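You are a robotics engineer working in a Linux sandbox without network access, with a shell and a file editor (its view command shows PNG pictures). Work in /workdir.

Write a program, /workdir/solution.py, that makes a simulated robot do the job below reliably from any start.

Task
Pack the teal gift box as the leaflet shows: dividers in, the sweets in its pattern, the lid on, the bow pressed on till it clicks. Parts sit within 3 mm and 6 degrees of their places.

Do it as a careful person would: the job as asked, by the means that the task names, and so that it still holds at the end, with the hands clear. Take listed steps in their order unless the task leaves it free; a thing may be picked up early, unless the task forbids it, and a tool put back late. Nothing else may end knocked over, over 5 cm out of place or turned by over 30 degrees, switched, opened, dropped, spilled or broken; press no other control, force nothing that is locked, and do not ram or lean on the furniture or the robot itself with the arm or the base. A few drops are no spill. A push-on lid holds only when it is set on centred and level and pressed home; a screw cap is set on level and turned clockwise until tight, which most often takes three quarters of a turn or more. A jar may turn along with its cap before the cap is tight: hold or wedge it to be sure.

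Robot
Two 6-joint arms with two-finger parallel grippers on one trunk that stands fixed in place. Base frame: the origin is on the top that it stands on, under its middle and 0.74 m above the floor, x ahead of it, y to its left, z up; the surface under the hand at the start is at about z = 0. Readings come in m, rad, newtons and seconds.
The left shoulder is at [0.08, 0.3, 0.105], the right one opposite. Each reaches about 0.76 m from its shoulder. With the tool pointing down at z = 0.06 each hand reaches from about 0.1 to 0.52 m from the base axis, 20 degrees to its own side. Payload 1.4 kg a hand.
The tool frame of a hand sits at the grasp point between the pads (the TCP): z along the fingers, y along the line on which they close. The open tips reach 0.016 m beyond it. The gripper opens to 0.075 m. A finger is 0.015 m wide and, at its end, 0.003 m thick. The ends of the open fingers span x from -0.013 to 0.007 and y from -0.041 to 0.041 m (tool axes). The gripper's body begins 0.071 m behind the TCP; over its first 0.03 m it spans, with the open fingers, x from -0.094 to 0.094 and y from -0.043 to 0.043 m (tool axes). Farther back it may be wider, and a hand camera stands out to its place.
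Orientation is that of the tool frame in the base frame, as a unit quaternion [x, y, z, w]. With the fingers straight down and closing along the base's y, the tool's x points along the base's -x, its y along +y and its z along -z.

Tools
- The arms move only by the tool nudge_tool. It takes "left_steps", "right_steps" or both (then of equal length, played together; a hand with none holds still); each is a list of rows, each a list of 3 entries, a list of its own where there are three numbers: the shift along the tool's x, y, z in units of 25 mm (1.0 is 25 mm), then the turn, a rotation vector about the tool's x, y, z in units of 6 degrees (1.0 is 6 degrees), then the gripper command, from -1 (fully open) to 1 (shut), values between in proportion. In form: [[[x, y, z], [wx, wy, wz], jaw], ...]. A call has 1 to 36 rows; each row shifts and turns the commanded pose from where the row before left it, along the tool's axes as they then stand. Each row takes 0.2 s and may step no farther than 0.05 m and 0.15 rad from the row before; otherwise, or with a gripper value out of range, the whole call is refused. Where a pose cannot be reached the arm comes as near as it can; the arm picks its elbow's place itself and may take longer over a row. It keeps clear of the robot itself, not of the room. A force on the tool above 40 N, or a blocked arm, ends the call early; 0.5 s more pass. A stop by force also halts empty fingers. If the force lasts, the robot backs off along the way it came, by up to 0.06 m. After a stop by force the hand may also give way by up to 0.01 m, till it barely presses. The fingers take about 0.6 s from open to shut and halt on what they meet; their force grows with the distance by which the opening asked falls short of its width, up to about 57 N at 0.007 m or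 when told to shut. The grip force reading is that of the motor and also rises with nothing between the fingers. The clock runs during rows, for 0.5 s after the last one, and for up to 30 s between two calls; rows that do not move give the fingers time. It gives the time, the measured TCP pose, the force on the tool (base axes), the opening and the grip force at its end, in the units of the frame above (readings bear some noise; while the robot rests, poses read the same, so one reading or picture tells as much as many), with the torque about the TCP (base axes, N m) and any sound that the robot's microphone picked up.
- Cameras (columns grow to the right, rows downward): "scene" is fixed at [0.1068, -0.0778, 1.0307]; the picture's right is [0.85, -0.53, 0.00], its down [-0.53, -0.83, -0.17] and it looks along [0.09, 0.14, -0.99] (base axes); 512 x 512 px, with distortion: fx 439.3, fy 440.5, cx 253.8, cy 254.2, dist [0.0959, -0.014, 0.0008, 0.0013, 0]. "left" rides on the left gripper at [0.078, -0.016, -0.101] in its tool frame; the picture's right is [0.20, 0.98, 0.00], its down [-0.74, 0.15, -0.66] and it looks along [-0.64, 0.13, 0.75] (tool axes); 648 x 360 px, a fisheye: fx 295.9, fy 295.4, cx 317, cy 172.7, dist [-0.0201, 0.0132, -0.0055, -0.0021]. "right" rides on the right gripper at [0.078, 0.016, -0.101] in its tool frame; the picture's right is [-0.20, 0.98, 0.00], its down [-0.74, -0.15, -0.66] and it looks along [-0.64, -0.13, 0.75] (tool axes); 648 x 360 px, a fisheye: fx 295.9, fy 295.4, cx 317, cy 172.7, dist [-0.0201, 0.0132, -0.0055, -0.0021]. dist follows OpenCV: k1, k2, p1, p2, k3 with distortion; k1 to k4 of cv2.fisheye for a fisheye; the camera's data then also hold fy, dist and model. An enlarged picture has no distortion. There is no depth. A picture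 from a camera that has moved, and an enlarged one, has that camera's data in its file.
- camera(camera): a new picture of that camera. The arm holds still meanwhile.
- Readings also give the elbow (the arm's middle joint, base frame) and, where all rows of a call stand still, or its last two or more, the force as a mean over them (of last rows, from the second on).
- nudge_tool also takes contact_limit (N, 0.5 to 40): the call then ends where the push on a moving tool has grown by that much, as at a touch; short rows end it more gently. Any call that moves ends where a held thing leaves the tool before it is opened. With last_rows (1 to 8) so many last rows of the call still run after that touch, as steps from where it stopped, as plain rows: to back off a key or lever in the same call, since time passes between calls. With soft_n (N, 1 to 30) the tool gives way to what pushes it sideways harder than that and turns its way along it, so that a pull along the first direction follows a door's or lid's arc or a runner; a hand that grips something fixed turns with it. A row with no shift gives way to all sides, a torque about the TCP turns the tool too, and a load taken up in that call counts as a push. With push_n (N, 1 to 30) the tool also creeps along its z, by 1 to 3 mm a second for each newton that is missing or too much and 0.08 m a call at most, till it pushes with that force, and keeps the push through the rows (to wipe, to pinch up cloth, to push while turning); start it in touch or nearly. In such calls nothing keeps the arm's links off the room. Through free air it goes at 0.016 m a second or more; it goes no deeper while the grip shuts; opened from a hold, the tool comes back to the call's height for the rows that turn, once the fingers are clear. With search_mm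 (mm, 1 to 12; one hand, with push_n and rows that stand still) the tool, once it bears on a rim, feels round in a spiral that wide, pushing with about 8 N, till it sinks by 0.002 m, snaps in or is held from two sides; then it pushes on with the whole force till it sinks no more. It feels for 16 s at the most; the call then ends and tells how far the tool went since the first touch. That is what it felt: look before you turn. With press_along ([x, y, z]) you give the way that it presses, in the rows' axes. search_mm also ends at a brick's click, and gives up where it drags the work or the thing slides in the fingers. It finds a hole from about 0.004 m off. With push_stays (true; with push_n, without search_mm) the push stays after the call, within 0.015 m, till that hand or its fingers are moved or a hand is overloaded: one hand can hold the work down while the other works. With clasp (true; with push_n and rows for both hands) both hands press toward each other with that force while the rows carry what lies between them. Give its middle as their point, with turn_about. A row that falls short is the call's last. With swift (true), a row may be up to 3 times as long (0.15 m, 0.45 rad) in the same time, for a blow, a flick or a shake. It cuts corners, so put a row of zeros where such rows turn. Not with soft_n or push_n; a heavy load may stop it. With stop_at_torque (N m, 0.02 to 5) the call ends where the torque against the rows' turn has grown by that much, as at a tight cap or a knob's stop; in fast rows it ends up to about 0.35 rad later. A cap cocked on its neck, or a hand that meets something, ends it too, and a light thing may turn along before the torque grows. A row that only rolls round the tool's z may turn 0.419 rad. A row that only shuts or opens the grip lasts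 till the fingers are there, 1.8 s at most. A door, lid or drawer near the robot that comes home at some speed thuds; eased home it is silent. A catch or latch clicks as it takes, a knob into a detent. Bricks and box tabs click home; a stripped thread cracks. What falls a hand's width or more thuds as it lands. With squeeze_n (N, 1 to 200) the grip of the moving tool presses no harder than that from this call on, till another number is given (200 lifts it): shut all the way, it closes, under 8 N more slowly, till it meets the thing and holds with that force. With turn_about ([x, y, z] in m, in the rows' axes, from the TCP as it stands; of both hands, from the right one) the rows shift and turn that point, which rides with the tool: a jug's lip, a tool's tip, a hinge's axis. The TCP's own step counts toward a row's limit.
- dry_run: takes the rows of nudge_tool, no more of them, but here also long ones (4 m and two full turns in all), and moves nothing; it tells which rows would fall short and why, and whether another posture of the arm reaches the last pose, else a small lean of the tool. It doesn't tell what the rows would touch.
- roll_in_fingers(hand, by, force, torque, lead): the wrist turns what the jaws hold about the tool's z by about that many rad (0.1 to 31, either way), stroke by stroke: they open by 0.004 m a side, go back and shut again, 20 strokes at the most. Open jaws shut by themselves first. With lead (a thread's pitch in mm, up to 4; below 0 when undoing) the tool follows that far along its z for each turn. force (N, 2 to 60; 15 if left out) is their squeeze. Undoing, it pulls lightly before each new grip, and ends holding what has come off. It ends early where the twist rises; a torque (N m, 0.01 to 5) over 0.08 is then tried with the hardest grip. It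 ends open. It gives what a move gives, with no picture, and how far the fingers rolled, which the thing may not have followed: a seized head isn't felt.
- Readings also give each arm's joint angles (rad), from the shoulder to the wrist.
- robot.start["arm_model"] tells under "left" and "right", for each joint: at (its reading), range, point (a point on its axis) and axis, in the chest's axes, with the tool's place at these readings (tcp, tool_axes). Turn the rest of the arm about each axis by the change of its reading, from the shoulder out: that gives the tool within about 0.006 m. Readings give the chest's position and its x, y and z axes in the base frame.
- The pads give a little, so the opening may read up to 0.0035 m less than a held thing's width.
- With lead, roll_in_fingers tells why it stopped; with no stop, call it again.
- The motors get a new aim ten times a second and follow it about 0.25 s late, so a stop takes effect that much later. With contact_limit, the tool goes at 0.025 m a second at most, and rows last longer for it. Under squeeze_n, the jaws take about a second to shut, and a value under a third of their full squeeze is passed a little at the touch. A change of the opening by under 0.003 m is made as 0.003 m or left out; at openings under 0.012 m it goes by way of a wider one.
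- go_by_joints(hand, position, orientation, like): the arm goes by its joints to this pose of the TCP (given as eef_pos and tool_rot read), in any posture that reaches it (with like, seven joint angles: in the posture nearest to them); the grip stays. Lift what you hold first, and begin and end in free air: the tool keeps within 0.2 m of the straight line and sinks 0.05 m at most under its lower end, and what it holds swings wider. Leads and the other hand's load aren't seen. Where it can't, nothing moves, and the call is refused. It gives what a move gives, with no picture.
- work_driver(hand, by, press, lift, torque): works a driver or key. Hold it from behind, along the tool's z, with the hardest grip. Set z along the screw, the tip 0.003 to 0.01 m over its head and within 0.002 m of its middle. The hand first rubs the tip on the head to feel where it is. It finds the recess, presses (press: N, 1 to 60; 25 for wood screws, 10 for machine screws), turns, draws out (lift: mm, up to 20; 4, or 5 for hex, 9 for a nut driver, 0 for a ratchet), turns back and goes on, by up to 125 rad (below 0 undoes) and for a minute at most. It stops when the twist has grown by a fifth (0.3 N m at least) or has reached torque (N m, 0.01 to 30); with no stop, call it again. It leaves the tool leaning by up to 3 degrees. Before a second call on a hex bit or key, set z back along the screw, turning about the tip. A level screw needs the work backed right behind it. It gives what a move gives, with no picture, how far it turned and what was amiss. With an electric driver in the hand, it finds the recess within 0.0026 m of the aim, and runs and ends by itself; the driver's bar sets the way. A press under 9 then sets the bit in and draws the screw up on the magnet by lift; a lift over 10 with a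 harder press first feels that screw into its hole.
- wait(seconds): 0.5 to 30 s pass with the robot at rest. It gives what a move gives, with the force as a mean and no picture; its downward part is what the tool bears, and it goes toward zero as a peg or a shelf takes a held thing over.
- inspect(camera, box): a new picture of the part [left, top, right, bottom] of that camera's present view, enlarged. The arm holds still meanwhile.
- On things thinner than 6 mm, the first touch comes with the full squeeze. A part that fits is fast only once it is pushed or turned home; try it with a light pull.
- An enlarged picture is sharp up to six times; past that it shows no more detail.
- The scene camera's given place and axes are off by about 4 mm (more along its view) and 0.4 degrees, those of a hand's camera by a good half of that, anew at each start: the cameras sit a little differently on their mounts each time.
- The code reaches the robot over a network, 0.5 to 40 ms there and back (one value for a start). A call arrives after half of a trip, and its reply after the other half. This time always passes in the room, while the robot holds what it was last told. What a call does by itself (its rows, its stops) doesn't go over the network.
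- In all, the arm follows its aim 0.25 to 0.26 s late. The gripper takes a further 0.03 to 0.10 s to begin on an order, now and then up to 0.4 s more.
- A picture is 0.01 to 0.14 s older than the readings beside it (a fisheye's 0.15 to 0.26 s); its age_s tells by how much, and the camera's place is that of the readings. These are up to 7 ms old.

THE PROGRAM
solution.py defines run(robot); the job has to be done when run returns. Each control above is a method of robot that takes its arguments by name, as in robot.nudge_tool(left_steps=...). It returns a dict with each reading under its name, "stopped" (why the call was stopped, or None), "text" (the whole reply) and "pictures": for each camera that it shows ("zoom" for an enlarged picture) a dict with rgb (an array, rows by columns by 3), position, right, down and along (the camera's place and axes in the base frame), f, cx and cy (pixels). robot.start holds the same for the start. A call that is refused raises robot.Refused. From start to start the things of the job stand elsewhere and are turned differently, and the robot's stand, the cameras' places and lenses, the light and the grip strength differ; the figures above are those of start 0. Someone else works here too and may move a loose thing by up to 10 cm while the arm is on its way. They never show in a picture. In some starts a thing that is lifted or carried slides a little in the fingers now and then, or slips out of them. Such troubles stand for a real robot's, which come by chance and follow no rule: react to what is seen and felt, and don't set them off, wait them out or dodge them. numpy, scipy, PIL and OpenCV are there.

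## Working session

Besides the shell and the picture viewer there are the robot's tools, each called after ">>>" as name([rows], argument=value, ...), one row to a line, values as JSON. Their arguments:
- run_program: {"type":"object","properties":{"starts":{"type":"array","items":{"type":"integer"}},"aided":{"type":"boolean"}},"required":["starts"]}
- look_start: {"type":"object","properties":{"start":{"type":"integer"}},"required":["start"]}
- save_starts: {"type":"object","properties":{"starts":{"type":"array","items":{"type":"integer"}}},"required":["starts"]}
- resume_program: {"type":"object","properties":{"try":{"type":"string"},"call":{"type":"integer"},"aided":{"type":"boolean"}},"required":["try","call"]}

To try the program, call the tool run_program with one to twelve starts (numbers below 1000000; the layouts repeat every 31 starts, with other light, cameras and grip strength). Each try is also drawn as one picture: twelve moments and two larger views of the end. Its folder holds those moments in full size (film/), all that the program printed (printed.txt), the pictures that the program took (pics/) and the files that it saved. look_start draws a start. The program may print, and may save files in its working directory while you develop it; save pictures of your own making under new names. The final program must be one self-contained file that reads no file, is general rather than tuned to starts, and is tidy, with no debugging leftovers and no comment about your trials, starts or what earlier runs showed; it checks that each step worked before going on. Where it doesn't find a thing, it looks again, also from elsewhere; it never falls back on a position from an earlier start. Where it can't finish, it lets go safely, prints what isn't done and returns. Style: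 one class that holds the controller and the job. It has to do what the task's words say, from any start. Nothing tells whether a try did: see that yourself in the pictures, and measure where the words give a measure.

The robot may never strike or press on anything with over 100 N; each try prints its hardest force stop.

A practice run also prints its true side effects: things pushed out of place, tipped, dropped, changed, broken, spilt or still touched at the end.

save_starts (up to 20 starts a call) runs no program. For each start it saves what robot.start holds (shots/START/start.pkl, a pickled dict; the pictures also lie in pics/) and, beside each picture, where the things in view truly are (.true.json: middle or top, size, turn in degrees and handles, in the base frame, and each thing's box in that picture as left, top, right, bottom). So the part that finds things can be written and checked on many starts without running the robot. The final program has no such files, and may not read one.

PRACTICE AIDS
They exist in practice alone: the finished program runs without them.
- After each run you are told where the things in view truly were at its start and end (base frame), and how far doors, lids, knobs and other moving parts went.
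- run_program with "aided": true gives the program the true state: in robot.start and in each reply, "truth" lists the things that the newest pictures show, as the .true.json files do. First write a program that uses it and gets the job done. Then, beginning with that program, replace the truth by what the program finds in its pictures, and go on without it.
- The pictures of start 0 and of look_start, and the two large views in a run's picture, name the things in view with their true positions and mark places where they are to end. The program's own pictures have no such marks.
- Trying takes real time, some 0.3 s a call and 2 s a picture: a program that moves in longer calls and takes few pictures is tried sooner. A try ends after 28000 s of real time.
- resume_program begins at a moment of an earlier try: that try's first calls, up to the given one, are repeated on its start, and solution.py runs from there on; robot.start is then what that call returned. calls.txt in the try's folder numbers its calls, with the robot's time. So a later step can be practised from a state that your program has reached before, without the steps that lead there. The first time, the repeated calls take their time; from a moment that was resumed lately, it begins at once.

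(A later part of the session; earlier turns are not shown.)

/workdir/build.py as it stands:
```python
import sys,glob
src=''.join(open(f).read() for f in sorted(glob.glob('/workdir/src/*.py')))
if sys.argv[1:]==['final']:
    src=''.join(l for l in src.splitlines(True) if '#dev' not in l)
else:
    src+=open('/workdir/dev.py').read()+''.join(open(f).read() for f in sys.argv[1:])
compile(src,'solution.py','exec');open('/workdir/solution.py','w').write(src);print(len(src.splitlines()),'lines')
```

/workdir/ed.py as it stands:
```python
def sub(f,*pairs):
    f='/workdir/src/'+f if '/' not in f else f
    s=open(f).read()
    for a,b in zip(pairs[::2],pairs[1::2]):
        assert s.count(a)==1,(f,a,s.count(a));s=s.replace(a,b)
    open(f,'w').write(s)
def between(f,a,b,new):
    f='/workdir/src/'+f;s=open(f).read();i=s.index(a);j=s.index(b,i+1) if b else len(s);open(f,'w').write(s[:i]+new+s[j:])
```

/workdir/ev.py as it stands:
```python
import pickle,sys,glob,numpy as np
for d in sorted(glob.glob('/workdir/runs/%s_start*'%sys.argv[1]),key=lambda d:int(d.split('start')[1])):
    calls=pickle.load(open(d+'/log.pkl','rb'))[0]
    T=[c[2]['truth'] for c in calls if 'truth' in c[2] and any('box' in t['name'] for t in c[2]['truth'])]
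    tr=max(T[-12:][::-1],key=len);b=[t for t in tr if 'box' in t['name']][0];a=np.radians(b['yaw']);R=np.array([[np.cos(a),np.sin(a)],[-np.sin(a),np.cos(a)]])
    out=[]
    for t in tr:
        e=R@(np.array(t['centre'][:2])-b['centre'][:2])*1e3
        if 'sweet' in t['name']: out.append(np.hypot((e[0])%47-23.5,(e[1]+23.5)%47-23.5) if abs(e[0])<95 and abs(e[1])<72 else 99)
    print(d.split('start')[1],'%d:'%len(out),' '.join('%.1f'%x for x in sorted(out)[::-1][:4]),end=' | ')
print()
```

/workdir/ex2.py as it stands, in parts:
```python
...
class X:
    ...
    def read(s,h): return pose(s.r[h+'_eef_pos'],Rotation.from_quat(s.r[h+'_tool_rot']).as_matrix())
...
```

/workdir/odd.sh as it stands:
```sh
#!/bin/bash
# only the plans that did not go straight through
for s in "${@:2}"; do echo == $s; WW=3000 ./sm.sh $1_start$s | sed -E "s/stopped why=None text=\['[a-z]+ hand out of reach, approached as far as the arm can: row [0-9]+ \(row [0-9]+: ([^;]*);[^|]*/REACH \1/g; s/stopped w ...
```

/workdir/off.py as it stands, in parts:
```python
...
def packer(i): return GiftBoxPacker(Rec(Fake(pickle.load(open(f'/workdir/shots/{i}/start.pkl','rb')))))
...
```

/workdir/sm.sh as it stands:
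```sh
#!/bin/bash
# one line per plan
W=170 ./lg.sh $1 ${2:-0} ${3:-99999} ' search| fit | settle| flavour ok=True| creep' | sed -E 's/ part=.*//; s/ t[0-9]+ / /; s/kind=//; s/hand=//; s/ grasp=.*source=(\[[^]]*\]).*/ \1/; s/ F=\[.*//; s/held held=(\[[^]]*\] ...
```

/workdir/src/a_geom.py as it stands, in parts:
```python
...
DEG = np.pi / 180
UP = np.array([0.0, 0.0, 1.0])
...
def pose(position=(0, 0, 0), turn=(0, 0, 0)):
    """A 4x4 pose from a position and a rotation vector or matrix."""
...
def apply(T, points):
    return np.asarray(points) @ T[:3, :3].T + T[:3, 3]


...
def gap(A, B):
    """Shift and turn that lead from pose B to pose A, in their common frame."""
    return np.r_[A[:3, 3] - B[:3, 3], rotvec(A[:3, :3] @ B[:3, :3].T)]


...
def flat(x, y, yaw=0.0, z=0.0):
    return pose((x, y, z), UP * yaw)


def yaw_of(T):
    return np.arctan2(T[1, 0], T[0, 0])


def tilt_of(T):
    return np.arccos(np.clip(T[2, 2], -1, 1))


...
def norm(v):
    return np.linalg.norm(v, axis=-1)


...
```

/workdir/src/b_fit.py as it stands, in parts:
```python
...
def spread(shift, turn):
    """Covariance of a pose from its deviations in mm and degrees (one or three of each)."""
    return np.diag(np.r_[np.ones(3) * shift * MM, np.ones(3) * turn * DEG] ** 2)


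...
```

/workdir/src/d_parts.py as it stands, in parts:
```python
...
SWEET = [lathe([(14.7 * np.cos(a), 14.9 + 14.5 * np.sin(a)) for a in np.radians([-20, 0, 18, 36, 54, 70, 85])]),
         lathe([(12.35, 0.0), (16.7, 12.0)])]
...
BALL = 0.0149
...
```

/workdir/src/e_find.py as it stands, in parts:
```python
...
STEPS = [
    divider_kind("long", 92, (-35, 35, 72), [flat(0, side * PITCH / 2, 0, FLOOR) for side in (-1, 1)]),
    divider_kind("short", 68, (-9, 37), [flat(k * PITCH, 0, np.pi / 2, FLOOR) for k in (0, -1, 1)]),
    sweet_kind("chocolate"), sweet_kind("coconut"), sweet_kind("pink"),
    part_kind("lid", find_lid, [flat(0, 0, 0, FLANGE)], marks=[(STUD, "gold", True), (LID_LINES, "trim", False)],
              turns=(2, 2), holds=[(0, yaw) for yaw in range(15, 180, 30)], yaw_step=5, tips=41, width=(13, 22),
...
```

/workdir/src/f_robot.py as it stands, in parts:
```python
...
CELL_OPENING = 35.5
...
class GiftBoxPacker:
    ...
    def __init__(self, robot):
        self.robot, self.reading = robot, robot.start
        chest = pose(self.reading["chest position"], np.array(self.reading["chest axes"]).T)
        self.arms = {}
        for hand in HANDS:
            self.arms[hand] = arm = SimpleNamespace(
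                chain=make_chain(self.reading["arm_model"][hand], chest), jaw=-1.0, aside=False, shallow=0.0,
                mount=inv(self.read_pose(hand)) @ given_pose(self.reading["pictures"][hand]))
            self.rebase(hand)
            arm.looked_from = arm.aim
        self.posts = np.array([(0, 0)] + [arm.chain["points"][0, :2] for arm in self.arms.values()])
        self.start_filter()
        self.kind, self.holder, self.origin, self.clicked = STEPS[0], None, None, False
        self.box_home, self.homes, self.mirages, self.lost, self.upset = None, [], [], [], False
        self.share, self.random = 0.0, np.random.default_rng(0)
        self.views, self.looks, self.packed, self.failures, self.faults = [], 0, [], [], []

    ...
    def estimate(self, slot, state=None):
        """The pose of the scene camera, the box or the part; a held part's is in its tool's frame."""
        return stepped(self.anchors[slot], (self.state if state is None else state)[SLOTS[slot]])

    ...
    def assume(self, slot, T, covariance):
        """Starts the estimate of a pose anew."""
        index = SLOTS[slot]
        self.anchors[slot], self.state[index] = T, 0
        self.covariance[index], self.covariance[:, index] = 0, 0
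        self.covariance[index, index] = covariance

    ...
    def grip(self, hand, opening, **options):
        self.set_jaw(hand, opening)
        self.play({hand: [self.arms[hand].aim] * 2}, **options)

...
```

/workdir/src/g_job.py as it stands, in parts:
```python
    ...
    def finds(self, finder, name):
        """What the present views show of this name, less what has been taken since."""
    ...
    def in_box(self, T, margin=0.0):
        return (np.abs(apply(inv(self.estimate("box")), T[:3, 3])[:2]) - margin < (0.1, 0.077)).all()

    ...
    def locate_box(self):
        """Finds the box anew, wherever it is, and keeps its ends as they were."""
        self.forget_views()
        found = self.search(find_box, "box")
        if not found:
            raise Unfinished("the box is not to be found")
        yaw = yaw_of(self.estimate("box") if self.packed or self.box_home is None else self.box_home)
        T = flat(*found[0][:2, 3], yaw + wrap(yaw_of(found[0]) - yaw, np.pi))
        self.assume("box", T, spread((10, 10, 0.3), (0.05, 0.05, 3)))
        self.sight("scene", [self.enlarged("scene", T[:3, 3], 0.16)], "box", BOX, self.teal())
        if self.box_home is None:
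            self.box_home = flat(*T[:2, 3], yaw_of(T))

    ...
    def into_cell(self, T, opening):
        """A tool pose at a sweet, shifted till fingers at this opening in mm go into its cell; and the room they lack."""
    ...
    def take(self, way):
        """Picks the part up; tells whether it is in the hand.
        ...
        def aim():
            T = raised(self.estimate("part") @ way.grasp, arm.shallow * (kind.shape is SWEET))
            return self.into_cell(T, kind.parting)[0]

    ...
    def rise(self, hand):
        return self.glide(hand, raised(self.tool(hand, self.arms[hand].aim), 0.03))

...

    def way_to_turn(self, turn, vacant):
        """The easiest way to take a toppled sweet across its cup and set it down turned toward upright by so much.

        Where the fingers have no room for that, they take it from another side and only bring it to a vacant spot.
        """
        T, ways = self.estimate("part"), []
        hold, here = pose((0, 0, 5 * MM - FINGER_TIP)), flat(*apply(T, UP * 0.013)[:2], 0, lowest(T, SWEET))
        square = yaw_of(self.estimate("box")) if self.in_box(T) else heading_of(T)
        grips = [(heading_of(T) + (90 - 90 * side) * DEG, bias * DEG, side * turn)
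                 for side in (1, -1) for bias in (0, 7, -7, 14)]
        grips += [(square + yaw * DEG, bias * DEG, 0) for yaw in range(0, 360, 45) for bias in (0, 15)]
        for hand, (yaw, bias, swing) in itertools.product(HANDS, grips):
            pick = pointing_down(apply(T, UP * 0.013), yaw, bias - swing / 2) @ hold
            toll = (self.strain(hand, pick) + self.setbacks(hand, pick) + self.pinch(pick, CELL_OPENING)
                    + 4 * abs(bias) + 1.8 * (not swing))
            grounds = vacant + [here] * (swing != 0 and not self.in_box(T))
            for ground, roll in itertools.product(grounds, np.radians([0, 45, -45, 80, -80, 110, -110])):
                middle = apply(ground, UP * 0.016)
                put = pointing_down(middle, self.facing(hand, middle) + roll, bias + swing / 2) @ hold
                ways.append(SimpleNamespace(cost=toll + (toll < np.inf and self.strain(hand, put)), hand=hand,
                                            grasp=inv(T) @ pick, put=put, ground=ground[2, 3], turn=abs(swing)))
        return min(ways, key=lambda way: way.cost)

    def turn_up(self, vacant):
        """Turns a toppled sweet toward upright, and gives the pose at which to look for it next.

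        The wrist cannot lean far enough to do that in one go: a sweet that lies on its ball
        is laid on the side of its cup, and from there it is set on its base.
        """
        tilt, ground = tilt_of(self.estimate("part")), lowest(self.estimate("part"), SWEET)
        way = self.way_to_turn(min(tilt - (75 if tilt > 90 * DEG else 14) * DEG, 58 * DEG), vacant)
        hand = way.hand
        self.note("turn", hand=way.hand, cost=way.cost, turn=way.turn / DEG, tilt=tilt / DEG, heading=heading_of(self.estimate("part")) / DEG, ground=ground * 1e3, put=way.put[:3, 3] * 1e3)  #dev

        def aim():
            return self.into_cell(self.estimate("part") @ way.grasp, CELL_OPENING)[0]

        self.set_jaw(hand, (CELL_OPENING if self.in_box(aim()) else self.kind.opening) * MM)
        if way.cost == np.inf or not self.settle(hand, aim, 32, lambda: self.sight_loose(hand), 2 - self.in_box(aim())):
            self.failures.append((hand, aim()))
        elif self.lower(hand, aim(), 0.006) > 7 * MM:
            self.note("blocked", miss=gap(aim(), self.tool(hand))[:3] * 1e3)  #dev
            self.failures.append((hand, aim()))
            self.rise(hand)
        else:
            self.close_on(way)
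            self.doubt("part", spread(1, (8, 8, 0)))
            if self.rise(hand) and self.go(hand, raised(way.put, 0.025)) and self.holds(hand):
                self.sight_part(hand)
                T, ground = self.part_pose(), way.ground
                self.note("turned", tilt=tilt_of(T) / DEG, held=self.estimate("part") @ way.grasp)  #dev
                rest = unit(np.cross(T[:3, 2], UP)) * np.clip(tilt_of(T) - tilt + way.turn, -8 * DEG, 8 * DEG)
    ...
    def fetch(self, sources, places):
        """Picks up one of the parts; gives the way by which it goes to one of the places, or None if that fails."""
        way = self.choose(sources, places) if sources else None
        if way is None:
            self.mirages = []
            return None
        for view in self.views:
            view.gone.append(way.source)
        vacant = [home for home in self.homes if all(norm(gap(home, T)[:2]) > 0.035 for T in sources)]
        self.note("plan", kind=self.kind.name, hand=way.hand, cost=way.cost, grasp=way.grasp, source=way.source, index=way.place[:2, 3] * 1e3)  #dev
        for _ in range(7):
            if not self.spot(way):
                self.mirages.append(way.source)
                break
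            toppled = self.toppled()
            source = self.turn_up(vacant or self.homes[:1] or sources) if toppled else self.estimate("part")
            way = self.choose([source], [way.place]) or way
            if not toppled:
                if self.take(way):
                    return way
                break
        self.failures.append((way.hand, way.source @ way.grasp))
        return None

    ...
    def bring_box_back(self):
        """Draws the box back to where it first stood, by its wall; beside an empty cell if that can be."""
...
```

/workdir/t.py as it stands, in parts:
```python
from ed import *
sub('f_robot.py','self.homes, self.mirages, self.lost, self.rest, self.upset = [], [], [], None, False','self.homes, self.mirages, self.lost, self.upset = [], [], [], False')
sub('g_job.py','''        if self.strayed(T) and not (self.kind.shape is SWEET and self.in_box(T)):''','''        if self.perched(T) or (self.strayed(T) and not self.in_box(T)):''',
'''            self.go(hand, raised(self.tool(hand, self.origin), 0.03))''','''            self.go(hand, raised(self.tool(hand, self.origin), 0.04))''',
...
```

```bash
cd /workdir && cat > p2.py <<'E'
from ed import *
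sub('g_job.py','''self.estimate("box") if self.packed or self.box_home is None else self.box_home''','''self.estimate("box") if self.box_home is None else self.box_home''',
'''        vacant = [home for home in self.homes if all(norm(gap(home, T)[:2]) > 0.035 for T in sources)]
''','',
'''self.turn_up(vacant or self.homes[:1] or sources) if toppled''','''self.turn_up() if toppled''',
'''            if not toppled:
                if self.take(way):
                    return way
                break
''','''            if toppled:
                continue
            if not self.take(way):
                break
            if self.kind.shape is SWEET and not (self.lost or self.in_box(source)):
                self.vacant.append(source)
            return way
''',
'def way_to_turn(self, turn, vacant)','def way_to_turn(self, turn)','def turn_up(self, vacant)','def turn_up(self)',', 58 * DEG), vacant)',', 58 * DEG))',
'''        square = yaw_of''','''        others = self.finds(self.kind.finder, self.kind.name)
        vacant = [spot for spot in self.vacant if all(norm(gap(spot, other)[:2]) > 0.03 for other in others)][-3:] or [here]
        square = yaw_of''',
'middle = apply(ground, UP * 0.016)','middle = ground[:3, 3] + UP * 0.016')
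sub('f_robot.py','''self.box_home, self.homes, self.mirages, self.lost, self.upset = None, [], [], [], False''','''self.box_home, self.homes, self.vacant, self.mirages, self.lost, self.upset = None, [], [], [], [], False''')
E
python p2.py; python build.py; cat > t62.py <<'E'
exec(open('off.py').read())
import time
p=packer(19);p.box_home=flat(.246,.337,89*DEG);p.assume('box',flat(.186,.318,89*DEG),spread(1,1))
p.settle=lambda *a:False;p.locate_box=lambda:0
t=time.time();p.bring_box_back();print(LOG[-1],time.time()-t)
p=packer(25);p.kind=STEPS[2];B=flat(.285,.13,88*DEG);p.assume('box',B,spread(1,1));p.vacant=[flat(.182,-.154,0,.004)]
for c in ((-.0235,-.047),(-.0185,-.047),(-.0185,-.052)):
  for h in(0,30,45,90):
    p.assume('part',B@flat(*c,h*DEG,.0195)@pose(turn=(0,109*DEG,0))@pose(-UP*BALL),spread(1,1));t=time.time();w=p.way_to_turn(34*DEG)
    T=p.estimate('part')@w.grasp;S,l=p.into_cell(T,CELL_OPENING)
    print(c,h,w.hand,'%.2f turn %.0f yaw %.0f tilt %.0f'%(w.cost,w.turn/DEG,(yaw_of(T)-yaw_of(B))/DEG%360,180-tilt_of(T)/DEG),gap(S,T)[:2]*1e3,l,'%.1fs'%(time.time()-t))
E
python t62.py
```

```text
1968 lines
0 t0 shift hand=left cost=0.064 grasp=[-94.5 -47.   33.8] [127.3 127.3  -0. ] box=[186. 318.   0.] [ 0.  0. 89.] home=[246. 337.   0.] [ 0.  0. 89.] 0.8788471221923828
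(-0.0235, -0.047) 0 left 0.29 turn 34 yaw 0 tilt 17 [0. 0.] 0 1.2s
(-0.0235, -0.047) 30 left 1.16 turn 34 yaw 30 tilt 17 [-1.9  0.1] 0.0003625418398735085 1.1s
(-0.0235, -0.047) 45 left 0.56 turn 34 yaw 45 tilt 17 [-0.8  0.9] 0 1.1s
(-0.0235, -0.047) 90 left 0.25 turn 34 yaw 90 tilt 17 [0. 0.] 0 1.2s
(-0.0185, -0.047) 0 left 0.29 turn 34 yaw 0 tilt 17 [0. 0.] 0 1.3s
(-0.0185, -0.047) 30 left 1.16 turn 34 yaw 30 tilt 17 [-1.9  0.1] 0.0003625418398735085 1.1s
(-0.0185, -0.047) 45 left 0.51 turn 34 yaw 45 tilt 17 [-0.8 -0.5] 0 1.2s
(-0.0185, -0.047) 90 left 1.67 turn 34 yaw 90 tilt 17 [-0.2 -4.7] 0 1.4s
(-0.0185, -0.052) 0 left 1.72 turn 34 yaw 0 tilt 17 [-4.7  0.2] 0 1.1s
(-0.0185, -0.052) 30 left 2.66 turn 34 yaw 30 tilt 17 [-6.9  0.2] 0.00036254183987351196 1.0s
(-0.0185, -0.052) 45 left 1.97 turn 34 yaw 45 tilt 17 [-5.8 -0.3] 0 1.1s
(-0.0185, -0.052) 90 left 1.67 turn 34 yaw 90 tilt 17 [-0.2 -4.7] 0 1.3s
```

```bash
cd /workdir && cat > p2.py <<'E'
from ed import *
sub('g_job.py','''            self.failures.append((hand, aim()))
            self.rise(hand)
        else:
''','''            self.failures.append((hand, aim()))
            self.grip(hand, 0.024, squeeze_n=self.kind.squeeze)
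            self.rise(hand)
        else:
''','''        is laid on the side of its cup, and from there it is set on its base.
''','''        is laid on the side of its cup, and from there it is set on its base. Where a finger
        lands on a sweet that lies against a wall, closing a little rolls the sweet clear.
''')
E
python p2.py; python build.py
```

```text
1970 lines
```

>>> run_program(starts=[112,114,119,120,152,122,105,149], aided=true)

```text
start 112: the program ran to its end; ended at 1302 s after 687 calls; force stops 0; side effects: none; picture: runs/033_start112/film.png
truly, at the start (base frame, m): teal gift box middle [0.246, 0.337, 0.013], turned 89.0 degrees; long divider middle [0.212, 0.617, 0.017], turned -108.0 degrees; long divider middle [0.245, 0.606, 0.017], turned -108.0 degrees; short divider middle [0.278, 0.596, 0.017], turned -108.0 degrees; short divider middle [0.312, 0.585, 0.017], turned -108.0 degrees; short divider middle [0.345, 0.574, 0.017], turned -108.0 degrees; chocolate sweet middle [0.138, 0.137, 0.019], turned -84.0 degrees; chocolate sweet middle [0.144, 0.077, 0.019], turned -47.0 degrees; chocolate sweet middle [0.15, 0.018, 0.019], turned -10.0 degrees; chocolate sweet middle [0.156, -0.042, 0.019], turned 27.0 degrees; coconut sweet middle [0.198, 0.143, 0.019], turned -47.0 degrees; coconut sweet middle [0.204, 0.083, 0.019], turned -10.0 degrees; coconut sweet middle [0.21, 0.024, 0.019], turned 27.0 degrees; coconut sweet middle [0.216, -0.036, 0.019], turned 64.0 degrees; pink sweet middle [0.258, 0.149, 0.019], turned -10.0 degrees; pink sweet middle [0.264, 0.089, 0.019], turned 27.0 degrees
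truly, at the end (base frame, m): teal gift box middle [0.248, 0.338, 0.013], turned 89.0 degrees; long divider middle [0.271, 0.338, 0.014], turned -91.0 degrees; long divider middle [0.224, 0.339, 0.014], turned 89.0 degrees; short divider middle [0.248, 0.339, 0.014], turned 179.0 degrees; short divider middle [0.247, 0.292, 0.014], turned 179.0 degrees; short divider middle [0.249, 0.385, 0.014], turned 179.0 degrees; chocolate sweet middle [0.295, 0.266, 0.02], turned -25.0 degrees; chocolate sweet middle [0.202, 0.409, 0.02], turned 71.0 degrees; chocolate sweet middle [0.2, 0.269, 0.02], turned 63.0 degrees; chocolate sweet middle [0.296, 0.407, 0.02], turned 146.0 degrees; coconut sweet middle [0.296, 0.361, 0.02], turned -4.0 degrees; coconut sweet middle [0.201, 0.316, 0.02], turned 92.0 degrees; coconut sweet middle [0.25, 0.41, 0.02], turned 130.0 degrees; coconut sweet middle [0.248, 0.268, 0.02], turned -164.0 degrees; pink sweet middle [0.249, 0.315, 0.02], turned 18.0 degrees; pink sweet middle [0.203, 0.363, 0.02], turned 116.0 degrees
The gift box is packed.
real 1745 s cpu 153

start 114: the program ran to its end; ended at 2200 s after 1038 calls; force stops 0; side effects: none; picture: runs/033_start114/film.png
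truly, at the start (base frame, m): teal gift box middle [0.162, -0.065, 0.013], turned 98.0 degrees; long divider middle [0.179, 0.202, 0.017], turned -80.0 degrees; long divider middle [0.213, 0.208, 0.017], turned -80.0 degrees; short divider middle [0.248, 0.214, 0.017], turned -80.0 degrees; short divider middle [0.282, 0.221, 0.017], turned -80.0 degrees; short divider middle [0.317, 0.227, 0.017], turned -80.0 degrees; chocolate sweet middle [0.305, -0.236, 0.019], turned -109.0 degrees; chocolate sweet middle [0.286, -0.293, 0.019], turned -72.0 degrees; chocolate sweet middle [0.267, -0.35, 0.019], turned -35.0 degrees; chocolate sweet middle [0.247, -0.407, 0.019], turned 2.0 degrees; coconut sweet middle [0.362, -0.255, 0.019], turned -72.0 degrees; coconut sweet middle [0.343, -0.312, 0.019], turned -35.0 degrees; coconut sweet middle [0.323, -0.369, 0.019], turned 2.0 degrees; coconut sweet middle [0.304, -0.426, 0.019], turned 39.0 degrees; pink sweet middle [0.419, -0.274, 0.019], turned -35.0 degrees; pink sweet middle [0.399, -0.331, 0.019], turned 2.0 degrees
truly, at the end (base frame, m): teal gift box middle [0.163, -0.07, 0.013], turned 98.0 degrees; long divider middle [0.14, -0.073, 0.014], turned -82.0 degrees; long divider middle [0.187, -0.067, 0.014], turned -82.0 degrees; short divider middle [0.163, -0.07, 0.014], turned 8.0 degrees; short divider middle [0.17, -0.117, 0.014], turned -172.0 degrees; short divider middle [0.156, -0.023, 0.014], turned -172.0 degrees; chocolate sweet middle [0.2, 0.007, 0.02], turned -71.0 degrees; chocolate sweet middle [0.22, -0.132, 0.02], turned -19.0 degrees; chocolate sweet middle [0.127, -0.146, 0.02], turned 34.0 degrees; chocolate sweet middle [0.107, -0.007, 0.02], turned -157.0 degrees; coconut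 sweet middle [0.154, 0.001, 0.02], turned -20.0 degrees; coconut sweet middle [0.172, -0.139, 0.02], turned 18.0 degrees; coconut sweet middle [0.12, -0.099, 0.02], turned 25.0 degrees; coconut sweet middle [0.208, -0.039, 0.02], turned 122.0 degrees; pink sweet middle [0.214, -0.085, 0.02], turned 54.0 degrees; pink sweet middle [0.112, -0.053, 0.02], turned -27.0 degrees
  return _methods._mean(a, axis=axis, dtype=dtype,
  ret = ret.dtype.type(ret / rcount)
The gift box is packed.
real 2498 s cpu 254

start 119: the program ran to its end; ended at 1876 s after 938 calls; force stops 0; side effects: none; picture: runs/033_start119/film.png
truly, at the start (base frame, m): teal gift box middle [0.206, -0.009, 0.013], turned -3.0 degrees; long divider middle [0.182, 0.295, 0.017], turned -98.0 degrees; long divider middle [0.216, 0.29, 0.017], turned -98.0 degrees; short divider middle [0.251, 0.285, 0.017], turned -98.0 degrees; short divider middle [0.286, 0.28, 0.017], turned -98.0 degrees; short divider middle [0.32, 0.275, 0.017], turned -98.0 degrees; chocolate sweet middle [0.284, -0.213, 0.019], turned -93.0 degrees; chocolate sweet middle [0.282, -0.273, 0.019], turned -56.0 degrees; chocolate sweet middle [0.279, -0.333, 0.019], turned -19.0 degrees; chocolate sweet middle [0.276, -0.393, 0.019], turned 18.0 degrees; coconut sweet middle [0.344, -0.216, 0.019], turned -56.0 degrees; coconut sweet middle [0.341, -0.276, 0.019], turned -19.0 degrees; coconut sweet middle [0.338, -0.336, 0.019], turned 18.0 degrees; coconut sweet middle [0.336, -0.396, 0.019], turned 55.0 degrees; pink sweet middle [0.404, -0.219, 0.019], turned -19.0 degrees; pink sweet middle [0.401, -0.279, 0.019], turned 18.0 degrees
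truly, at the end (base frame, m): teal gift box middle [0.206, -0.01, 0.013], turned -4.0 degrees; long divider middle [0.207, 0.013, 0.014], turned 176.0 degrees; long divider middle [0.204, -0.034, 0.014], turned 176.0 degrees; short divider middle [0.159, -0.007, 0.014], turned 86.0 degrees; short divider middle [0.253, -0.013, 0.014], turned 86.0 degrees; short divider middle [0.206, -0.01, 0.014], turned 86.0 degrees; chocolate sweet middle [0.139, 0.043, 0.02], turned -111.0 degrees; chocolate sweet middle [0.279, 0.032, 0.02], turned 76.0 degrees; chocolate sweet middle [0.273, -0.062, 0.02], turned 37.0 degrees; chocolate sweet middle [0.132, -0.051, 0.02], turned -157.0 degrees; coconut sweet middle [0.278, -0.015, 0.02], turned -31.0 degrees; coconut sweet middle [0.226, -0.056, 0.02], turned 68.0 degrees; coconut sweet middle [0.185, 0.039, 0.02], turned 119.0 degrees; coconut sweet middle [0.136, -0.004, 0.02], turned 112.0 degrees; pink sweet middle [0.18, -0.054, 0.02], turned -45.0 degrees; pink sweet middle [0.229, -0.011, 0.02], turned 40.0 degrees
The gift box is packed.
real 2268 s cpu 236

start 120: the program ran to its end; ended at 1763 s after 897 calls; force stops 0; side effects: none; picture: runs/033_start120/film.png
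truly, at the start (base frame, m): teal gift box middle [0.186, 0.097, 0.013], turned -178.0 degrees; long divider middle [0.256, 0.293, 0.017], turned -51.0 degrees; long divider middle [0.283, 0.315, 0.017], turned -51.0 degrees; short divider middle [0.31, 0.337, 0.017], turned -51.0 degrees; short divider middle [0.338, 0.359, 0.017], turned -51.0 degrees; short divider middle [0.365, 0.381, 0.017], turned -51.0 degrees; chocolate sweet middle [0.324, -0.102, 0.019], turned -110.0 degrees; chocolate sweet middle [0.303, -0.159, 0.019], turned -73.0 degrees; chocolate sweet middle [0.282, -0.215, 0.019], turned -36.0 degrees; chocolate sweet middle [0.261, -0.271, 0.019], turned 1.0 degrees; coconut sweet middle [0.38, -0.123, 0.019], turned -73.0 degrees; coconut sweet middle [0.359, -0.179, 0.019], turned -36.0 degrees; coconut sweet middle [0.338, -0.236, 0.019], turned 1.0 degrees; coconut sweet middle [0.317, -0.292, 0.019], turned 38.0 degrees; pink sweet middle [0.436, -0.144, 0.019], turned -36.0 degrees; pink sweet middle [0.415, -0.2, 0.019], turned 1.0 degrees
truly, at the end (base frame, m): teal gift box middle [0.187, 0.095, 0.013], turned -178.0 degrees; long divider middle [0.188, 0.071, 0.014], turned 2.0 degrees; long divider middle [0.186, 0.118, 0.014], turned 2.0 degrees; short divider middle [0.14, 0.094, 0.014], turned -88.0 degrees; short divider middle [0.234, 0.096, 0.014], turned -88.0 degrees; short divider middle [0.187, 0.095, 0.014], turned -88.0 degrees; chocolate sweet middle [0.256, 0.142, 0.02], turned -92.0 degrees; chocolate sweet middle [0.119, 0.046, 0.02], turned -161.0 degrees; chocolate sweet middle [0.26, 0.052, 0.02], turned 42.0 degrees; chocolate sweet middle [0.115, 0.141, 0.02], turned 78.0 degrees; coconut sweet middle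 [0.162, 0.141, 0.02], turned -12.0 degrees; coconut sweet middle [0.258, 0.098, 0.02], turned 42.0 degrees; coconut sweet middle [0.212, 0.05, 0.02], turned 122.0 degrees; coconut sweet middle [0.118, 0.093, 0.02], turned 41.0 degrees; pink sweet middle [0.164, 0.094, 0.02], turned 155.0 degrees; pink sweet middle [0.21, 0.142, 0.02], turned 77.0 degrees
Not done: 1 of the bow parts could not be placed; bow not packed
real 2111 s cpu 231

start 152: the program ran to its end; ended at 1427 s after 743 calls; force stops 0; side effects: none; picture: runs/033_start152/film.png
truly, at the start (base frame, m): teal gift box middle [0.256, -0.059, 0.013], turned -2.0 degrees; long divider middle [0.157, 0.196, 0.017], turned -112.0 degrees; long divider middle [0.19, 0.183, 0.017], turned -112.0 degrees; short divider middle [0.222, 0.17, 0.017], turned -112.0 degrees; short divider middle [0.255, 0.157, 0.017], turned -112.0 degrees; short divider middle [0.287, 0.144, 0.017], turned -112.0 degrees; chocolate sweet middle [0.191, -0.296, 0.019], turned -85.0 degrees; chocolate sweet middle [0.195, -0.356, 0.019], turned -48.0 degrees; chocolate sweet middle [0.2, -0.416, 0.019], turned -11.0 degrees; chocolate sweet middle [0.205, -0.475, 0.019], turned 26.0 degrees; coconut sweet middle [0.25, -0.291, 0.019], turned -48.0 degrees; coconut sweet middle [0.255, -0.351, 0.019], turned -11.0 degrees; coconut sweet middle [0.26, -0.411, 0.019], turned 26.0 degrees; coconut sweet middle [0.265, -0.47, 0.019], turned 63.0 degrees; pink sweet middle [0.31, -0.286, 0.019], turned -11.0 degrees; pink sweet middle [0.315, -0.346, 0.019], turned 26.0 degrees
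truly, at the end (base frame, m): teal gift box middle [0.259, -0.064, 0.013], turned -3.0 degrees; long divider middle [0.258, -0.088, 0.014], turned 177.0 degrees; long divider middle [0.261, -0.041, 0.014], turned -3.0 degrees; short divider middle [0.306, -0.066, 0.014], turned -93.0 degrees; short divider middle [0.259, -0.064, 0.014], turned -93.0 degrees; short divider middle [0.213, -0.062, 0.014], turned -93.0 degrees; chocolate sweet middle [0.188, -0.107, 0.02], turned -13.0 degrees; chocolate sweet middle [0.327, -0.114, 0.02], turned 39.0 degrees; chocolate sweet middle [0.191, -0.014, 0.02], turned 60.0 degrees; chocolate sweet middle [0.332, -0.022, 0.02], turned 158.0 degrees; coconut sweet middle [0.329, -0.069, 0.02], turned -95.0 degrees; coconut sweet middle [0.19, -0.06, 0.02], turned 46.0 degrees; coconut sweet middle [0.237, -0.016, 0.02], turned 143.0 degrees; coconut sweet middle [0.281, -0.111, 0.02], turned 127.0 degrees; pink sweet middle [0.237, -0.062, 0.02], turned 31.0 degrees; pink sweet middle [0.284, -0.018, 0.02], turned 175.0 degrees
The gift box is packed.
real 1854 s cpu 146

start 122: the program ran to its end; ended at 1358 s after 796 calls; force stops 0; side effects: none; picture: runs/033_start122/film.png
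truly, at the start (base frame, m): teal gift box middle [0.214, 0.049, 0.013], turned -85.0 degrees; long divider middle [0.231, 0.304, 0.017], turned -89.0 degrees; long divider middle [0.266, 0.305, 0.017], turned -89.0 degrees; short divider middle [0.301, 0.305, 0.017], turned -89.0 degrees; short divider middle [0.336, 0.306, 0.017], turned -89.0 degrees; short divider middle [0.371, 0.306, 0.017], turned -89.0 degrees; chocolate sweet middle [0.215, -0.202, 0.019], turned -70.0 degrees; chocolate sweet middle [0.235, -0.258, 0.019], turned -33.0 degrees; chocolate sweet middle [0.255, -0.315, 0.019], turned 4.0 degrees; chocolate sweet middle [0.275, -0.371, 0.019], turned 41.0 degrees; coconut sweet middle [0.272, -0.182, 0.019], turned -33.0 degrees; coconut sweet middle [0.292, -0.238, 0.019], turned 4.0 degrees; coconut sweet middle [0.312, -0.295, 0.019], turned 41.0 degrees; coconut sweet middle [0.332, -0.351, 0.019], turned 78.0 degrees; pink sweet middle [0.328, -0.162, 0.019], turned 4.0 degrees; pink sweet middle [0.348, -0.218, 0.019], turned 41.0 degrees
truly, at the end (base frame, m): teal gift box middle [0.208, 0.051, 0.013], turned -84.0 degrees; long divider middle [0.231, 0.054, 0.014], turned 96.0 degrees; long divider middle [0.185, 0.049, 0.014], turned 96.0 degrees; short divider middle [0.204, 0.098, 0.014], turned -174.0 degrees; short divider middle [0.208, 0.051, 0.014], turned -174.0 degrees; short divider middle [0.212, 0.004, 0.014], turned -174.0 degrees; chocolate sweet middle [0.168, -0.023, 0.02], turned -50.0 degrees; chocolate sweet middle [0.261, -0.016, 0.02], turned 47.0 degrees; chocolate sweet middle [0.154, 0.116, 0.02], turned 114.0 degrees; chocolate sweet middle [0.248, 0.126, 0.02], turned 106.0 degrees; coconut sweet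 middle [0.202, 0.123, 0.02], turned -18.0 degrees; coconut sweet middle [0.215, -0.02, 0.02], turned 83.0 degrees; coconut sweet middle [0.164, 0.024, 0.02], turned 92.0 degrees; coconut sweet middle [0.253, 0.079, 0.02], turned -172.0 degrees; pink sweet middle [0.205, 0.073, 0.02], turned 55.0 degrees; pink sweet middle [0.21, 0.028, 0.02], turned 31.0 degrees
The gift box is packed.
real 1922 s cpu 156

start 105: the program ran to its end; ended at 1697 s after 826 calls; force stops 0; side effects: none; picture: runs/033_start105/film.png
truly, at the start (base frame, m): teal gift box middle [0.25, 0.24, 0.013], turned -50.0 degrees; long divider middle [0.134, 0.475, 0.017], turned -70.0 degrees; long divider middle [0.167, 0.487, 0.017], turned -70.0 degrees; short divider middle [0.2, 0.499, 0.017], turned -70.0 degrees; short divider middle [0.233, 0.511, 0.017], turned -70.0 degrees; short divider middle [0.266, 0.523, 0.017], turned -70.0 degrees; chocolate sweet middle [0.298, 0.039, 0.019], turned -101.0 degrees; chocolate sweet middle [0.287, -0.02, 0.019], turned -64.0 degrees; chocolate sweet middle [0.275, -0.079, 0.019], turned -27.0 degrees; chocolate sweet middle [0.263, -0.137, 0.019], turned 10.0 degrees; coconut sweet middle [0.357, 0.028, 0.019], turned -64.0 degrees; coconut sweet middle [0.345, -0.031, 0.019], turned -27.0 degrees; coconut sweet middle [0.334, -0.09, 0.019], turned 10.0 degrees; coconut sweet middle [0.322, -0.149, 0.019], turned 47.0 degrees; pink sweet middle [0.416, 0.016, 0.019], turned -27.0 degrees; pink sweet middle [0.404, -0.043, 0.019], turned 10.0 degrees
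truly, at the end (base frame, m): teal gift box middle [0.248, 0.24, 0.013], turned -50.0 degrees; long divider middle [0.23, 0.225, 0.014], turned 130.0 degrees; long divider middle [0.266, 0.255, 0.014], turned 130.0 degrees; short divider middle [0.218, 0.276, 0.014], turned -140.0 degrees; short divider middle [0.278, 0.204, 0.014], turned -140.0 degrees; short divider middle [0.248, 0.24, 0.014], turned -140.0 degrees; chocolate sweet middle [0.166, 0.263, 0.02], turned 45.0 degrees; chocolate sweet middle [0.331, 0.215, 0.02], turned -100.0 degrees; chocolate sweet middle [0.239, 0.324, 0.02], turned 72.0 degrees; chocolate sweet middle [0.257, 0.156, 0.02], turned 22.0 degrees; coconut sweet middle [0.203, 0.295, 0.02], turned -68.0 degrees; coconut sweet middle [0.269, 0.289, 0.02], turned 57.0 degrees; coconut sweet middle [0.294, 0.186, 0.02], turned 65.0 degrees; coconut sweet middle [0.228, 0.192, 0.02], turned 157.0 degrees; pink sweet middle [0.264, 0.222, 0.02], turned 54.0 degrees; pink sweet middle [0.232, 0.259, 0.02], turned 95.0 degrees
The gift box is packed.
real 2056 s cpu 216

start 149: the program ran to its end; ended at 1398 s after 728 calls; force stops 0; side effects: none; picture: runs/033_start149/film.png
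truly, at the start (base frame, m): teal gift box middle [0.285, 0.126, 0.013], turned 92.0 degrees; long divider middle [0.168, 0.41, 0.017], turned -103.0 degrees; long divider middle [0.203, 0.403, 0.017], turned -103.0 degrees; short divider middle [0.237, 0.395, 0.017], turned -103.0 degrees; short divider middle [0.271, 0.387, 0.017], turned -103.0 degrees; short divider middle [0.305, 0.38, 0.017], turned -103.0 degrees; chocolate sweet middle [0.177, -0.099, 0.019], turned -84.0 degrees; chocolate sweet middle [0.183, -0.158, 0.019], turned -47.0 degrees; chocolate sweet middle [0.189, -0.218, 0.019], turned -10.0 degrees; chocolate sweet middle [0.194, -0.278, 0.019], turned 27.0 degrees; coconut sweet middle [0.237, -0.093, 0.019], turned -47.0 degrees; coconut sweet middle [0.243, -0.153, 0.019], turned -10.0 degrees; coconut sweet middle [0.248, -0.212, 0.019], turned 27.0 degrees; coconut sweet middle [0.254, -0.272, 0.019], turned 64.0 degrees; pink sweet middle [0.297, -0.087, 0.019], turned -10.0 degrees; pink sweet middle [0.302, -0.147, 0.019], turned 27.0 degrees
truly, at the end (base frame, m): teal gift box middle [0.285, 0.126, 0.013], turned 92.0 degrees; long divider middle [0.262, 0.125, 0.014], turned 92.0 degrees; long divider middle [0.309, 0.127, 0.014], turned 92.0 degrees; short divider middle [0.284, 0.173, 0.014], turned -178.0 degrees; short divider middle [0.286, 0.126, 0.014], turned -178.0 degrees; short divider middle [0.287, 0.079, 0.014], turned -178.0 degrees; chocolate sweet middle [0.329, 0.197, 0.02], turned -53.0 degrees; chocolate sweet middle [0.238, 0.194, 0.02], turned 29.0 degrees; chocolate sweet middle [0.335, 0.056, 0.02], turned 80.0 degrees; chocolate sweet middle [0.242, 0.055, 0.02], turned 55.0 degrees; coconut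 sweet middle [0.283, 0.195, 0.02], turned -30.0 degrees; coconut sweet middle [0.333, 0.151, 0.02], turned 67.0 degrees; coconut sweet middle [0.24, 0.103, 0.02], turned 107.0 degrees; coconut sweet middle [0.289, 0.057, 0.02], turned -176.0 degrees; pink sweet middle [0.286, 0.149, 0.02], turned 6.0 degrees; pink sweet middle [0.287, 0.104, 0.02], turned 82.0 degrees
The gift box is packed.
real 1872 s cpu 173
```

```bash
cd /workdir; uptime; ps aux --sort=-%cpu | head -4 | cut -c1-150; WW=300 ./odd.sh 033 112 114 119 120 152 122 105 149; python ev.py 033 112 114 119 120 152 122 105 149
```

```text
 23:33:41 up 11:18,  0 users,  load average: 0.02, 0.41, 0.90
USER       PID %CPU %MEM    VSZ   RSS TTY      STAT START   TIME COMMAND
root         1  0.5  0.3  67212 14148 ?        S<Ll 12:15   3:31 /process_api --firecracker-init --addr 0.0.0.0:2024 --max-ws-buffer-size 32768 --bloc
root      1375  0.4  0.0      0     0 ?        I    12:33   2:55 [kdamond.0]
== 112
436 pink left 0.334 [284.5 -34.5 4.]|lie upright=0.394 best=0.824|lie upright=0.514 best=0.97|lie upright=0.341 best=0.848|turn left 0.176 turn=46.0 121.0 heading=-157.844 ground=-3.041 put=[220.2 -38.1 29.9]|G31.4|turned 73.4 held=[-0.5 0.3 1.2] [0.4 -1.8 3.]|set 74.8 over=-0.959|lie upright=0.416 
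== 114
131 long left 0.216 [215.1 213. 8.]|D-0.8|G1.9|H[-34.2 0. 23.3]|D-9.8|H[-34.5 0.1 23.1]|D-2.8|C[0.8 -0.6 1.4] 0.5
342 chocolate left 2.485 [176.4 290.8 4.]
346 chocolate right 2.527 [290.5 -252.5 4.]
350 chocolate right 2.544 [272. -306.5 4.]
352 chocolate right 2.567 [233.5 -417. 4.]|D2.9|G31.1|D0.7|G26.2|H[10.6 -0. 32.]|D-0.5|C[-0.7 -0.9 0.1] 0.0
478 coconut right 0.013 [330. -322. 4.]|failed
538 coconut right 0.013 [307.3 -319.7 4.]|D-0.4|G26.7|~part 0.719|H[-0.4 0. 33.5]|D-1.6|C[-0.7 -0.3 0.4] 0.0
594 pink right 0.009 [411. -282.5 4.]|lie upright=0.418 best=0.87|lie upright=0.536 best=0.95|lie upright=0.59 best=1.098|turn right 1.64 turn=48.59 123.5 heading=29.96 ground=-3.924 put=[352. -262.1 28.3]|G31.9|turned 74.0 held=[-0.1 -0.6 2.7] [1.1 -0.8 2.5]|set 74.4 over=0.144|lie upright=0.569 be
731 pink right 0.03 [392. -338.5 4.]|lie upright=0.419 best=0.839|lie upright=0.508 best=0.96|lie upright=0.541 best=1.093|turn right 1.469 turn=50.721 125.7 heading=20.779 ground=-4.285 put=[310.4 -373.7 28.2]|G31.3|turned 69.6 held=[0.1 -0.1 -2.1] [2.5 -5.8 5.4]|set 74.0 over=1.737
765 pink right 0.022 [374. -395.5 4.]|lie upright=0.45 best=0.903|lie upright=0.527 best=0.96|lie upright=0.585 best=0.997|turn right 0.161 turn=36.921 111.9 heading=75.532 ground=1.929 put=[313.7 -374.7 30.1]|G31.7|turned 74.8 held=[-0.3 -0.3 0.2] [-0.1 -0.5 -1.8]|set 74.9 over=-1.169|D0.2|G26.5|H[
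877 pink right 0.822 [286.8 -359.9 4.]|D0.1|G27.9|H[11.4 0.4 31.1]|D-3.6|C[-6.4 -3. 0.4] 0.0|C[-7.1 -2.2 0.6] 0.0
== 119
111 short left 0.206 [326.6 276.6 8.]|D0.5|G2.0|H[-9. -0.2 22.7]|D-20.3|H[-9.1 -0.2 22.8]|D-2.7|C[1.9 0.5 3.] 0.2
288 chocolate right 0.765 [277.3 -395.3 4.]|lie upright=0.511 best=0.782|lie upright=0.594 best=0.853|lie upright=0.47 best=0.794|turn right 0.846 turn=58.0 177.9 heading=-63.592 ground=-2.784 put=[277.1 -221.8 28.6]|G31.7|turned 118.8 held=[1.4 -0.4 -0.4] [0.1 -0.8 0.1]|set 119.3 over=0.315|lie upr
552 pink right 0.05 [400.5 -343.5 4.]|lie upright=0.419 best=0.792|lie upright=0.555 best=0.95|lie upright=0.455 best=0.893|turn right 0.154 turn=43.994 118.9 heading=163.053 ground=-2.691 put=[341.3 -285.8 30.1]|G31.5|turned 69.6 held=[3.4 0. -1.3] [-0.3 5.7 3.]|set 74.2 over=-0.739|D0.2|G27.2|H[1.
617 pink right 0.037 [396.8 -403.7 4.]|lie upright=0.419 best=0.841|lie upright=0.497 best=0.941|lie upright=0.468 best=0.927|turn right 0.138 turn=43.711 118.7 heading=161.791 ground=-1.2 put=[340.8 -277.9 30.1]|G31.3|turned 71.4 held=[0.7 0. -0.7] [-0.5 3.7 3.9]|set 73.8 over=0.289|D1.9|G26.3|H[-0
679 pink right 0.037 [404. -283. 4.]|lie upright=0.4 best=0.805|lie upright=0.468 best=0.861|lie upright=0.515 best=1.048|turn right 1.552 turn=48.958 123.9 heading=23.257 ground=-2.271 put=[333.6 -282.3 28.5]|G31.9|turned 72.0 held=[0.5 -0.5 -1.7] [2.4 -3.2 5.6]|set 73.9 over=0.37|D0.4|G26.6|H[1.5 
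739 pink right 0.043 [407. -222.5 4.]|lie upright=0.373 best=0.854|lie upright=0.484 best=0.922|lie upright=0.47 best=1.113|turn right 1.305 turn=58.0 178.4 heading=-48.595 ground=-4.475 put=[334. -271.2 27.7]|G32.0|turned 117.4 held=[0.3 -0.2 -0.5] [2.9 -3.7 0.9]|set 118.9 over=0.985|lie upright=0.
== 120
387 coconut right 0.275 [348.5 -234.5 4.]|D-0.7|G26.2|~part 0.564|H[0.2 0.1 32.1]|D-1.8|C[0.4 1.2 0.3] 0.0
452 pink right 0.306 [447. -142. 4.]|lie upright=0.408 best=0.805|lie upright=0.488 best=0.926|lie upright=0.545 best=1.096|turn right 2.119 turn=0.0 123.4 heading=43.008 ground=-3.005 put=[366.9 -175.9 30.7]|G31.9|turned 115.7 held=[-0.3 -1.3 -3.4] [-3.4 7.7 -4.8]|set 123.4 over=-1.152|D-0.5|G26.8|
540 pink right 0.317 [406. -255. 4.]|lie upright=0.473 best=0.855|lie upright=0.515 best=0.931|lie upright=0.592 best=1.017|turn right 0.249 turn=27.628 102.6 heading=80.91 ground=-0.273 put=[366.3 -175.6 30.]|G31.3|turned 78.8 held=[-1.3 -0.8 -0.8] [0. 3.6 -0.4]|set 74.7 over=-1.923|D1.7|G26.7|H[5.
597 pink right 0.118 [385.5 -312. 4.]|lie upright=0.437 best=0.795|lie upright=0.518 best=0.991|lie upright=0.59 best=0.932|turn right 0.173 turn=48.113 123.1 heading=158.717 ground=-2.539 put=[383.6 -313. 23.3]|G31.9|turned 72.4 held=[-0.5 -0.1 -2.9] [-0.9 2.8 5.7]|set 73.7 over=7.705|D0.2|G26.2|H[
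722 bow left 0.902 [151.8 239.3 0.]|failed
736 bow left 5.282 [151.8 239.3 0.]|failed
750 bow left 9.412 [151.8 239.3 0.]|failed
764 bow left 14.91 [151.8 239.3 0.]|failed
778 bow left 19.289 [151.8 239.3 0.]|failed
792 bow left 23.418 [151.8 239.3 0.]|failed
806 bow left 28.914 [151.8 239.3 0.]|failed
820 bow left 33.298 [151.8 239.3 0.]|failed
834 bow left 37.436 [151.8 239.3 0.]|failed
848 bow left 42.92 [151.8 239.3 0.]|failed
862 bow left 47.301 [151.8 239.3 0.]|failed
876 bow left 51.428 [151.8 239.3 0.]|failed
890 bow left 56.911 [151.8 239.3 0.]|failed
== 152
102 short left 0.459 [266.3 157. 8.]|D0.2|G2.0|H[-4.3 -0.1 23.5]|D-20.2|H[-4.2 -0.1 23.4]|D-1.8|C[1.3 1. 2.4] 0.2
428 coconut right 0.165 [280. -469.6 4.]|failed
== 122
76 long left 0.237 [246. 307.5 8.]|D0.|G2.2|H[-34.7 -0. 22.9]|D-9.|~part 0.87|H[-35.9 -0.1 19.9]|D-1.1|C[-0.4 0.4 -0.3] 0.6
149 short left 0.258 [316.6 308.5 8.]|D-0.5|G2.2|H[-8.4 -0. 23.3]|D-12.6|~part 0.676|H[-10.2 -0. 22.8]|D-1.8|C[-2.1 0.7 1.7] 0.0
547 pink right 0.32 [345. -163. 4.]|lie upright=0.47 best=0.827|lie upright=0.421 best=0.873|lie upright=0.608 best=1.137|turn right 1.679 turn=49.08 124.0 heading=41.422 ground=-3.848 put=[300.5 -241. 28.4]|G31.7|turned 70.3 held=[0.4 -0.6 -0.7] [1.2 -5. 2.8]|set 73.7 over=0.004|D1.5|G26.3|H[4.6 0.
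666 pink right 0.312 [406.2 -334.1 4.]|failed
== 105
228 chocolate left 1.62 [303.8 44.2 4.]|D-0.6|G26.7|~part 0.679|H[-6.5 0.5 28.4]|D-1.1|C[0. -1.3 -0.] 0.0
382 coconut right 0.732 [326.5 -144. 4.]
528 pink left 0.54 [421.5 21.5 4.]|lie upright=0.394 best=0.734|lie upright=0.514 best=1.033|lie upright=0.491 best=0.981|turn right 0.186 turn=52.479 127.4 heading=-65.673 ground=-3.492 put=[328.5 -96.8 29.7]|G31.5|turned 83.4 held=[-2.8 0. 0.1] [-0.4 8.7 -2.1]|set 75.1 over=-0.432|lie upright=0.45
618 pink left 4.817 [432.5 -37. 4.]|D3.4|G29.2|D-2.2|G26.2|H[12.5 0.3 33.4]|D-0.|C[-0.1 0.3 0.5] 0.0
658 pink right 2.023 [385.7 -154.9 4.]|D-0.|G26.7|H[10.6 -0.1 29.7]|D-2.|C[-0.6 0.7 0.2] 0.0|C[0.2 0.3 0.2] 0.0|C[0.7 0.5 0.2] 0.0|C[-0.7 -0.1 0.3] 0.0|C[1. 1. 0.3] 0.0|C[1.1 1. 0.3] 0.0|C[0.2 0.7 0.3] 0.0|C[-0.5 0.8 0.4] 0.0|C[-0.4 0.7 0.3] 0.0|C[0.3 0.5 0.1] 0.0|C[0.5 -1.3 -0.1] 0.0|C[1.6 1.1 0.1]
== 149
273 chocolate left 0.029 [245.1 334.2 4.]
369 coconut left 0.319 [234. -91.5 4.]|D-1.|G26.2|H[7.1 -0.1 31.2]|D-1.4|C[0.5 2.6 0.3] 0.0|C[0.5 2.6 0.5] 0.0
430 coconut right 0.193 [251.5 -278. 4.]|D-0.1|G26.2|~part 0.519|H[-0.2 -0.1 33.]|D-1.8|C[-1.8 1.2 0.5] 0.0
582 pink right 0.652 [300. -145.5 4.]|D0.8|G26.7|H[8.7 0.1 30.]|D-0.6|C[-2.2 1. 0.3] 0.0|C[-1.7 0.8 0.4] 0.0
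105 10: 2.1 1.3 1.0 1.0 | 112 10: 1.7 1.7 1.5 1.4 | 114 10: 2.1 2.1 1.4 1.4 | 119 10: 2.5 1.7 1.4 1.2 | 120 10: 2.4 1.8 1.5 1.5 | 122 10: 2.3 2.1 1.5 1.3 | 149 10: 2.6 2.4 2.1 1.9 | 152 10: 1.9 1.7 1.5 1.4 | 
```

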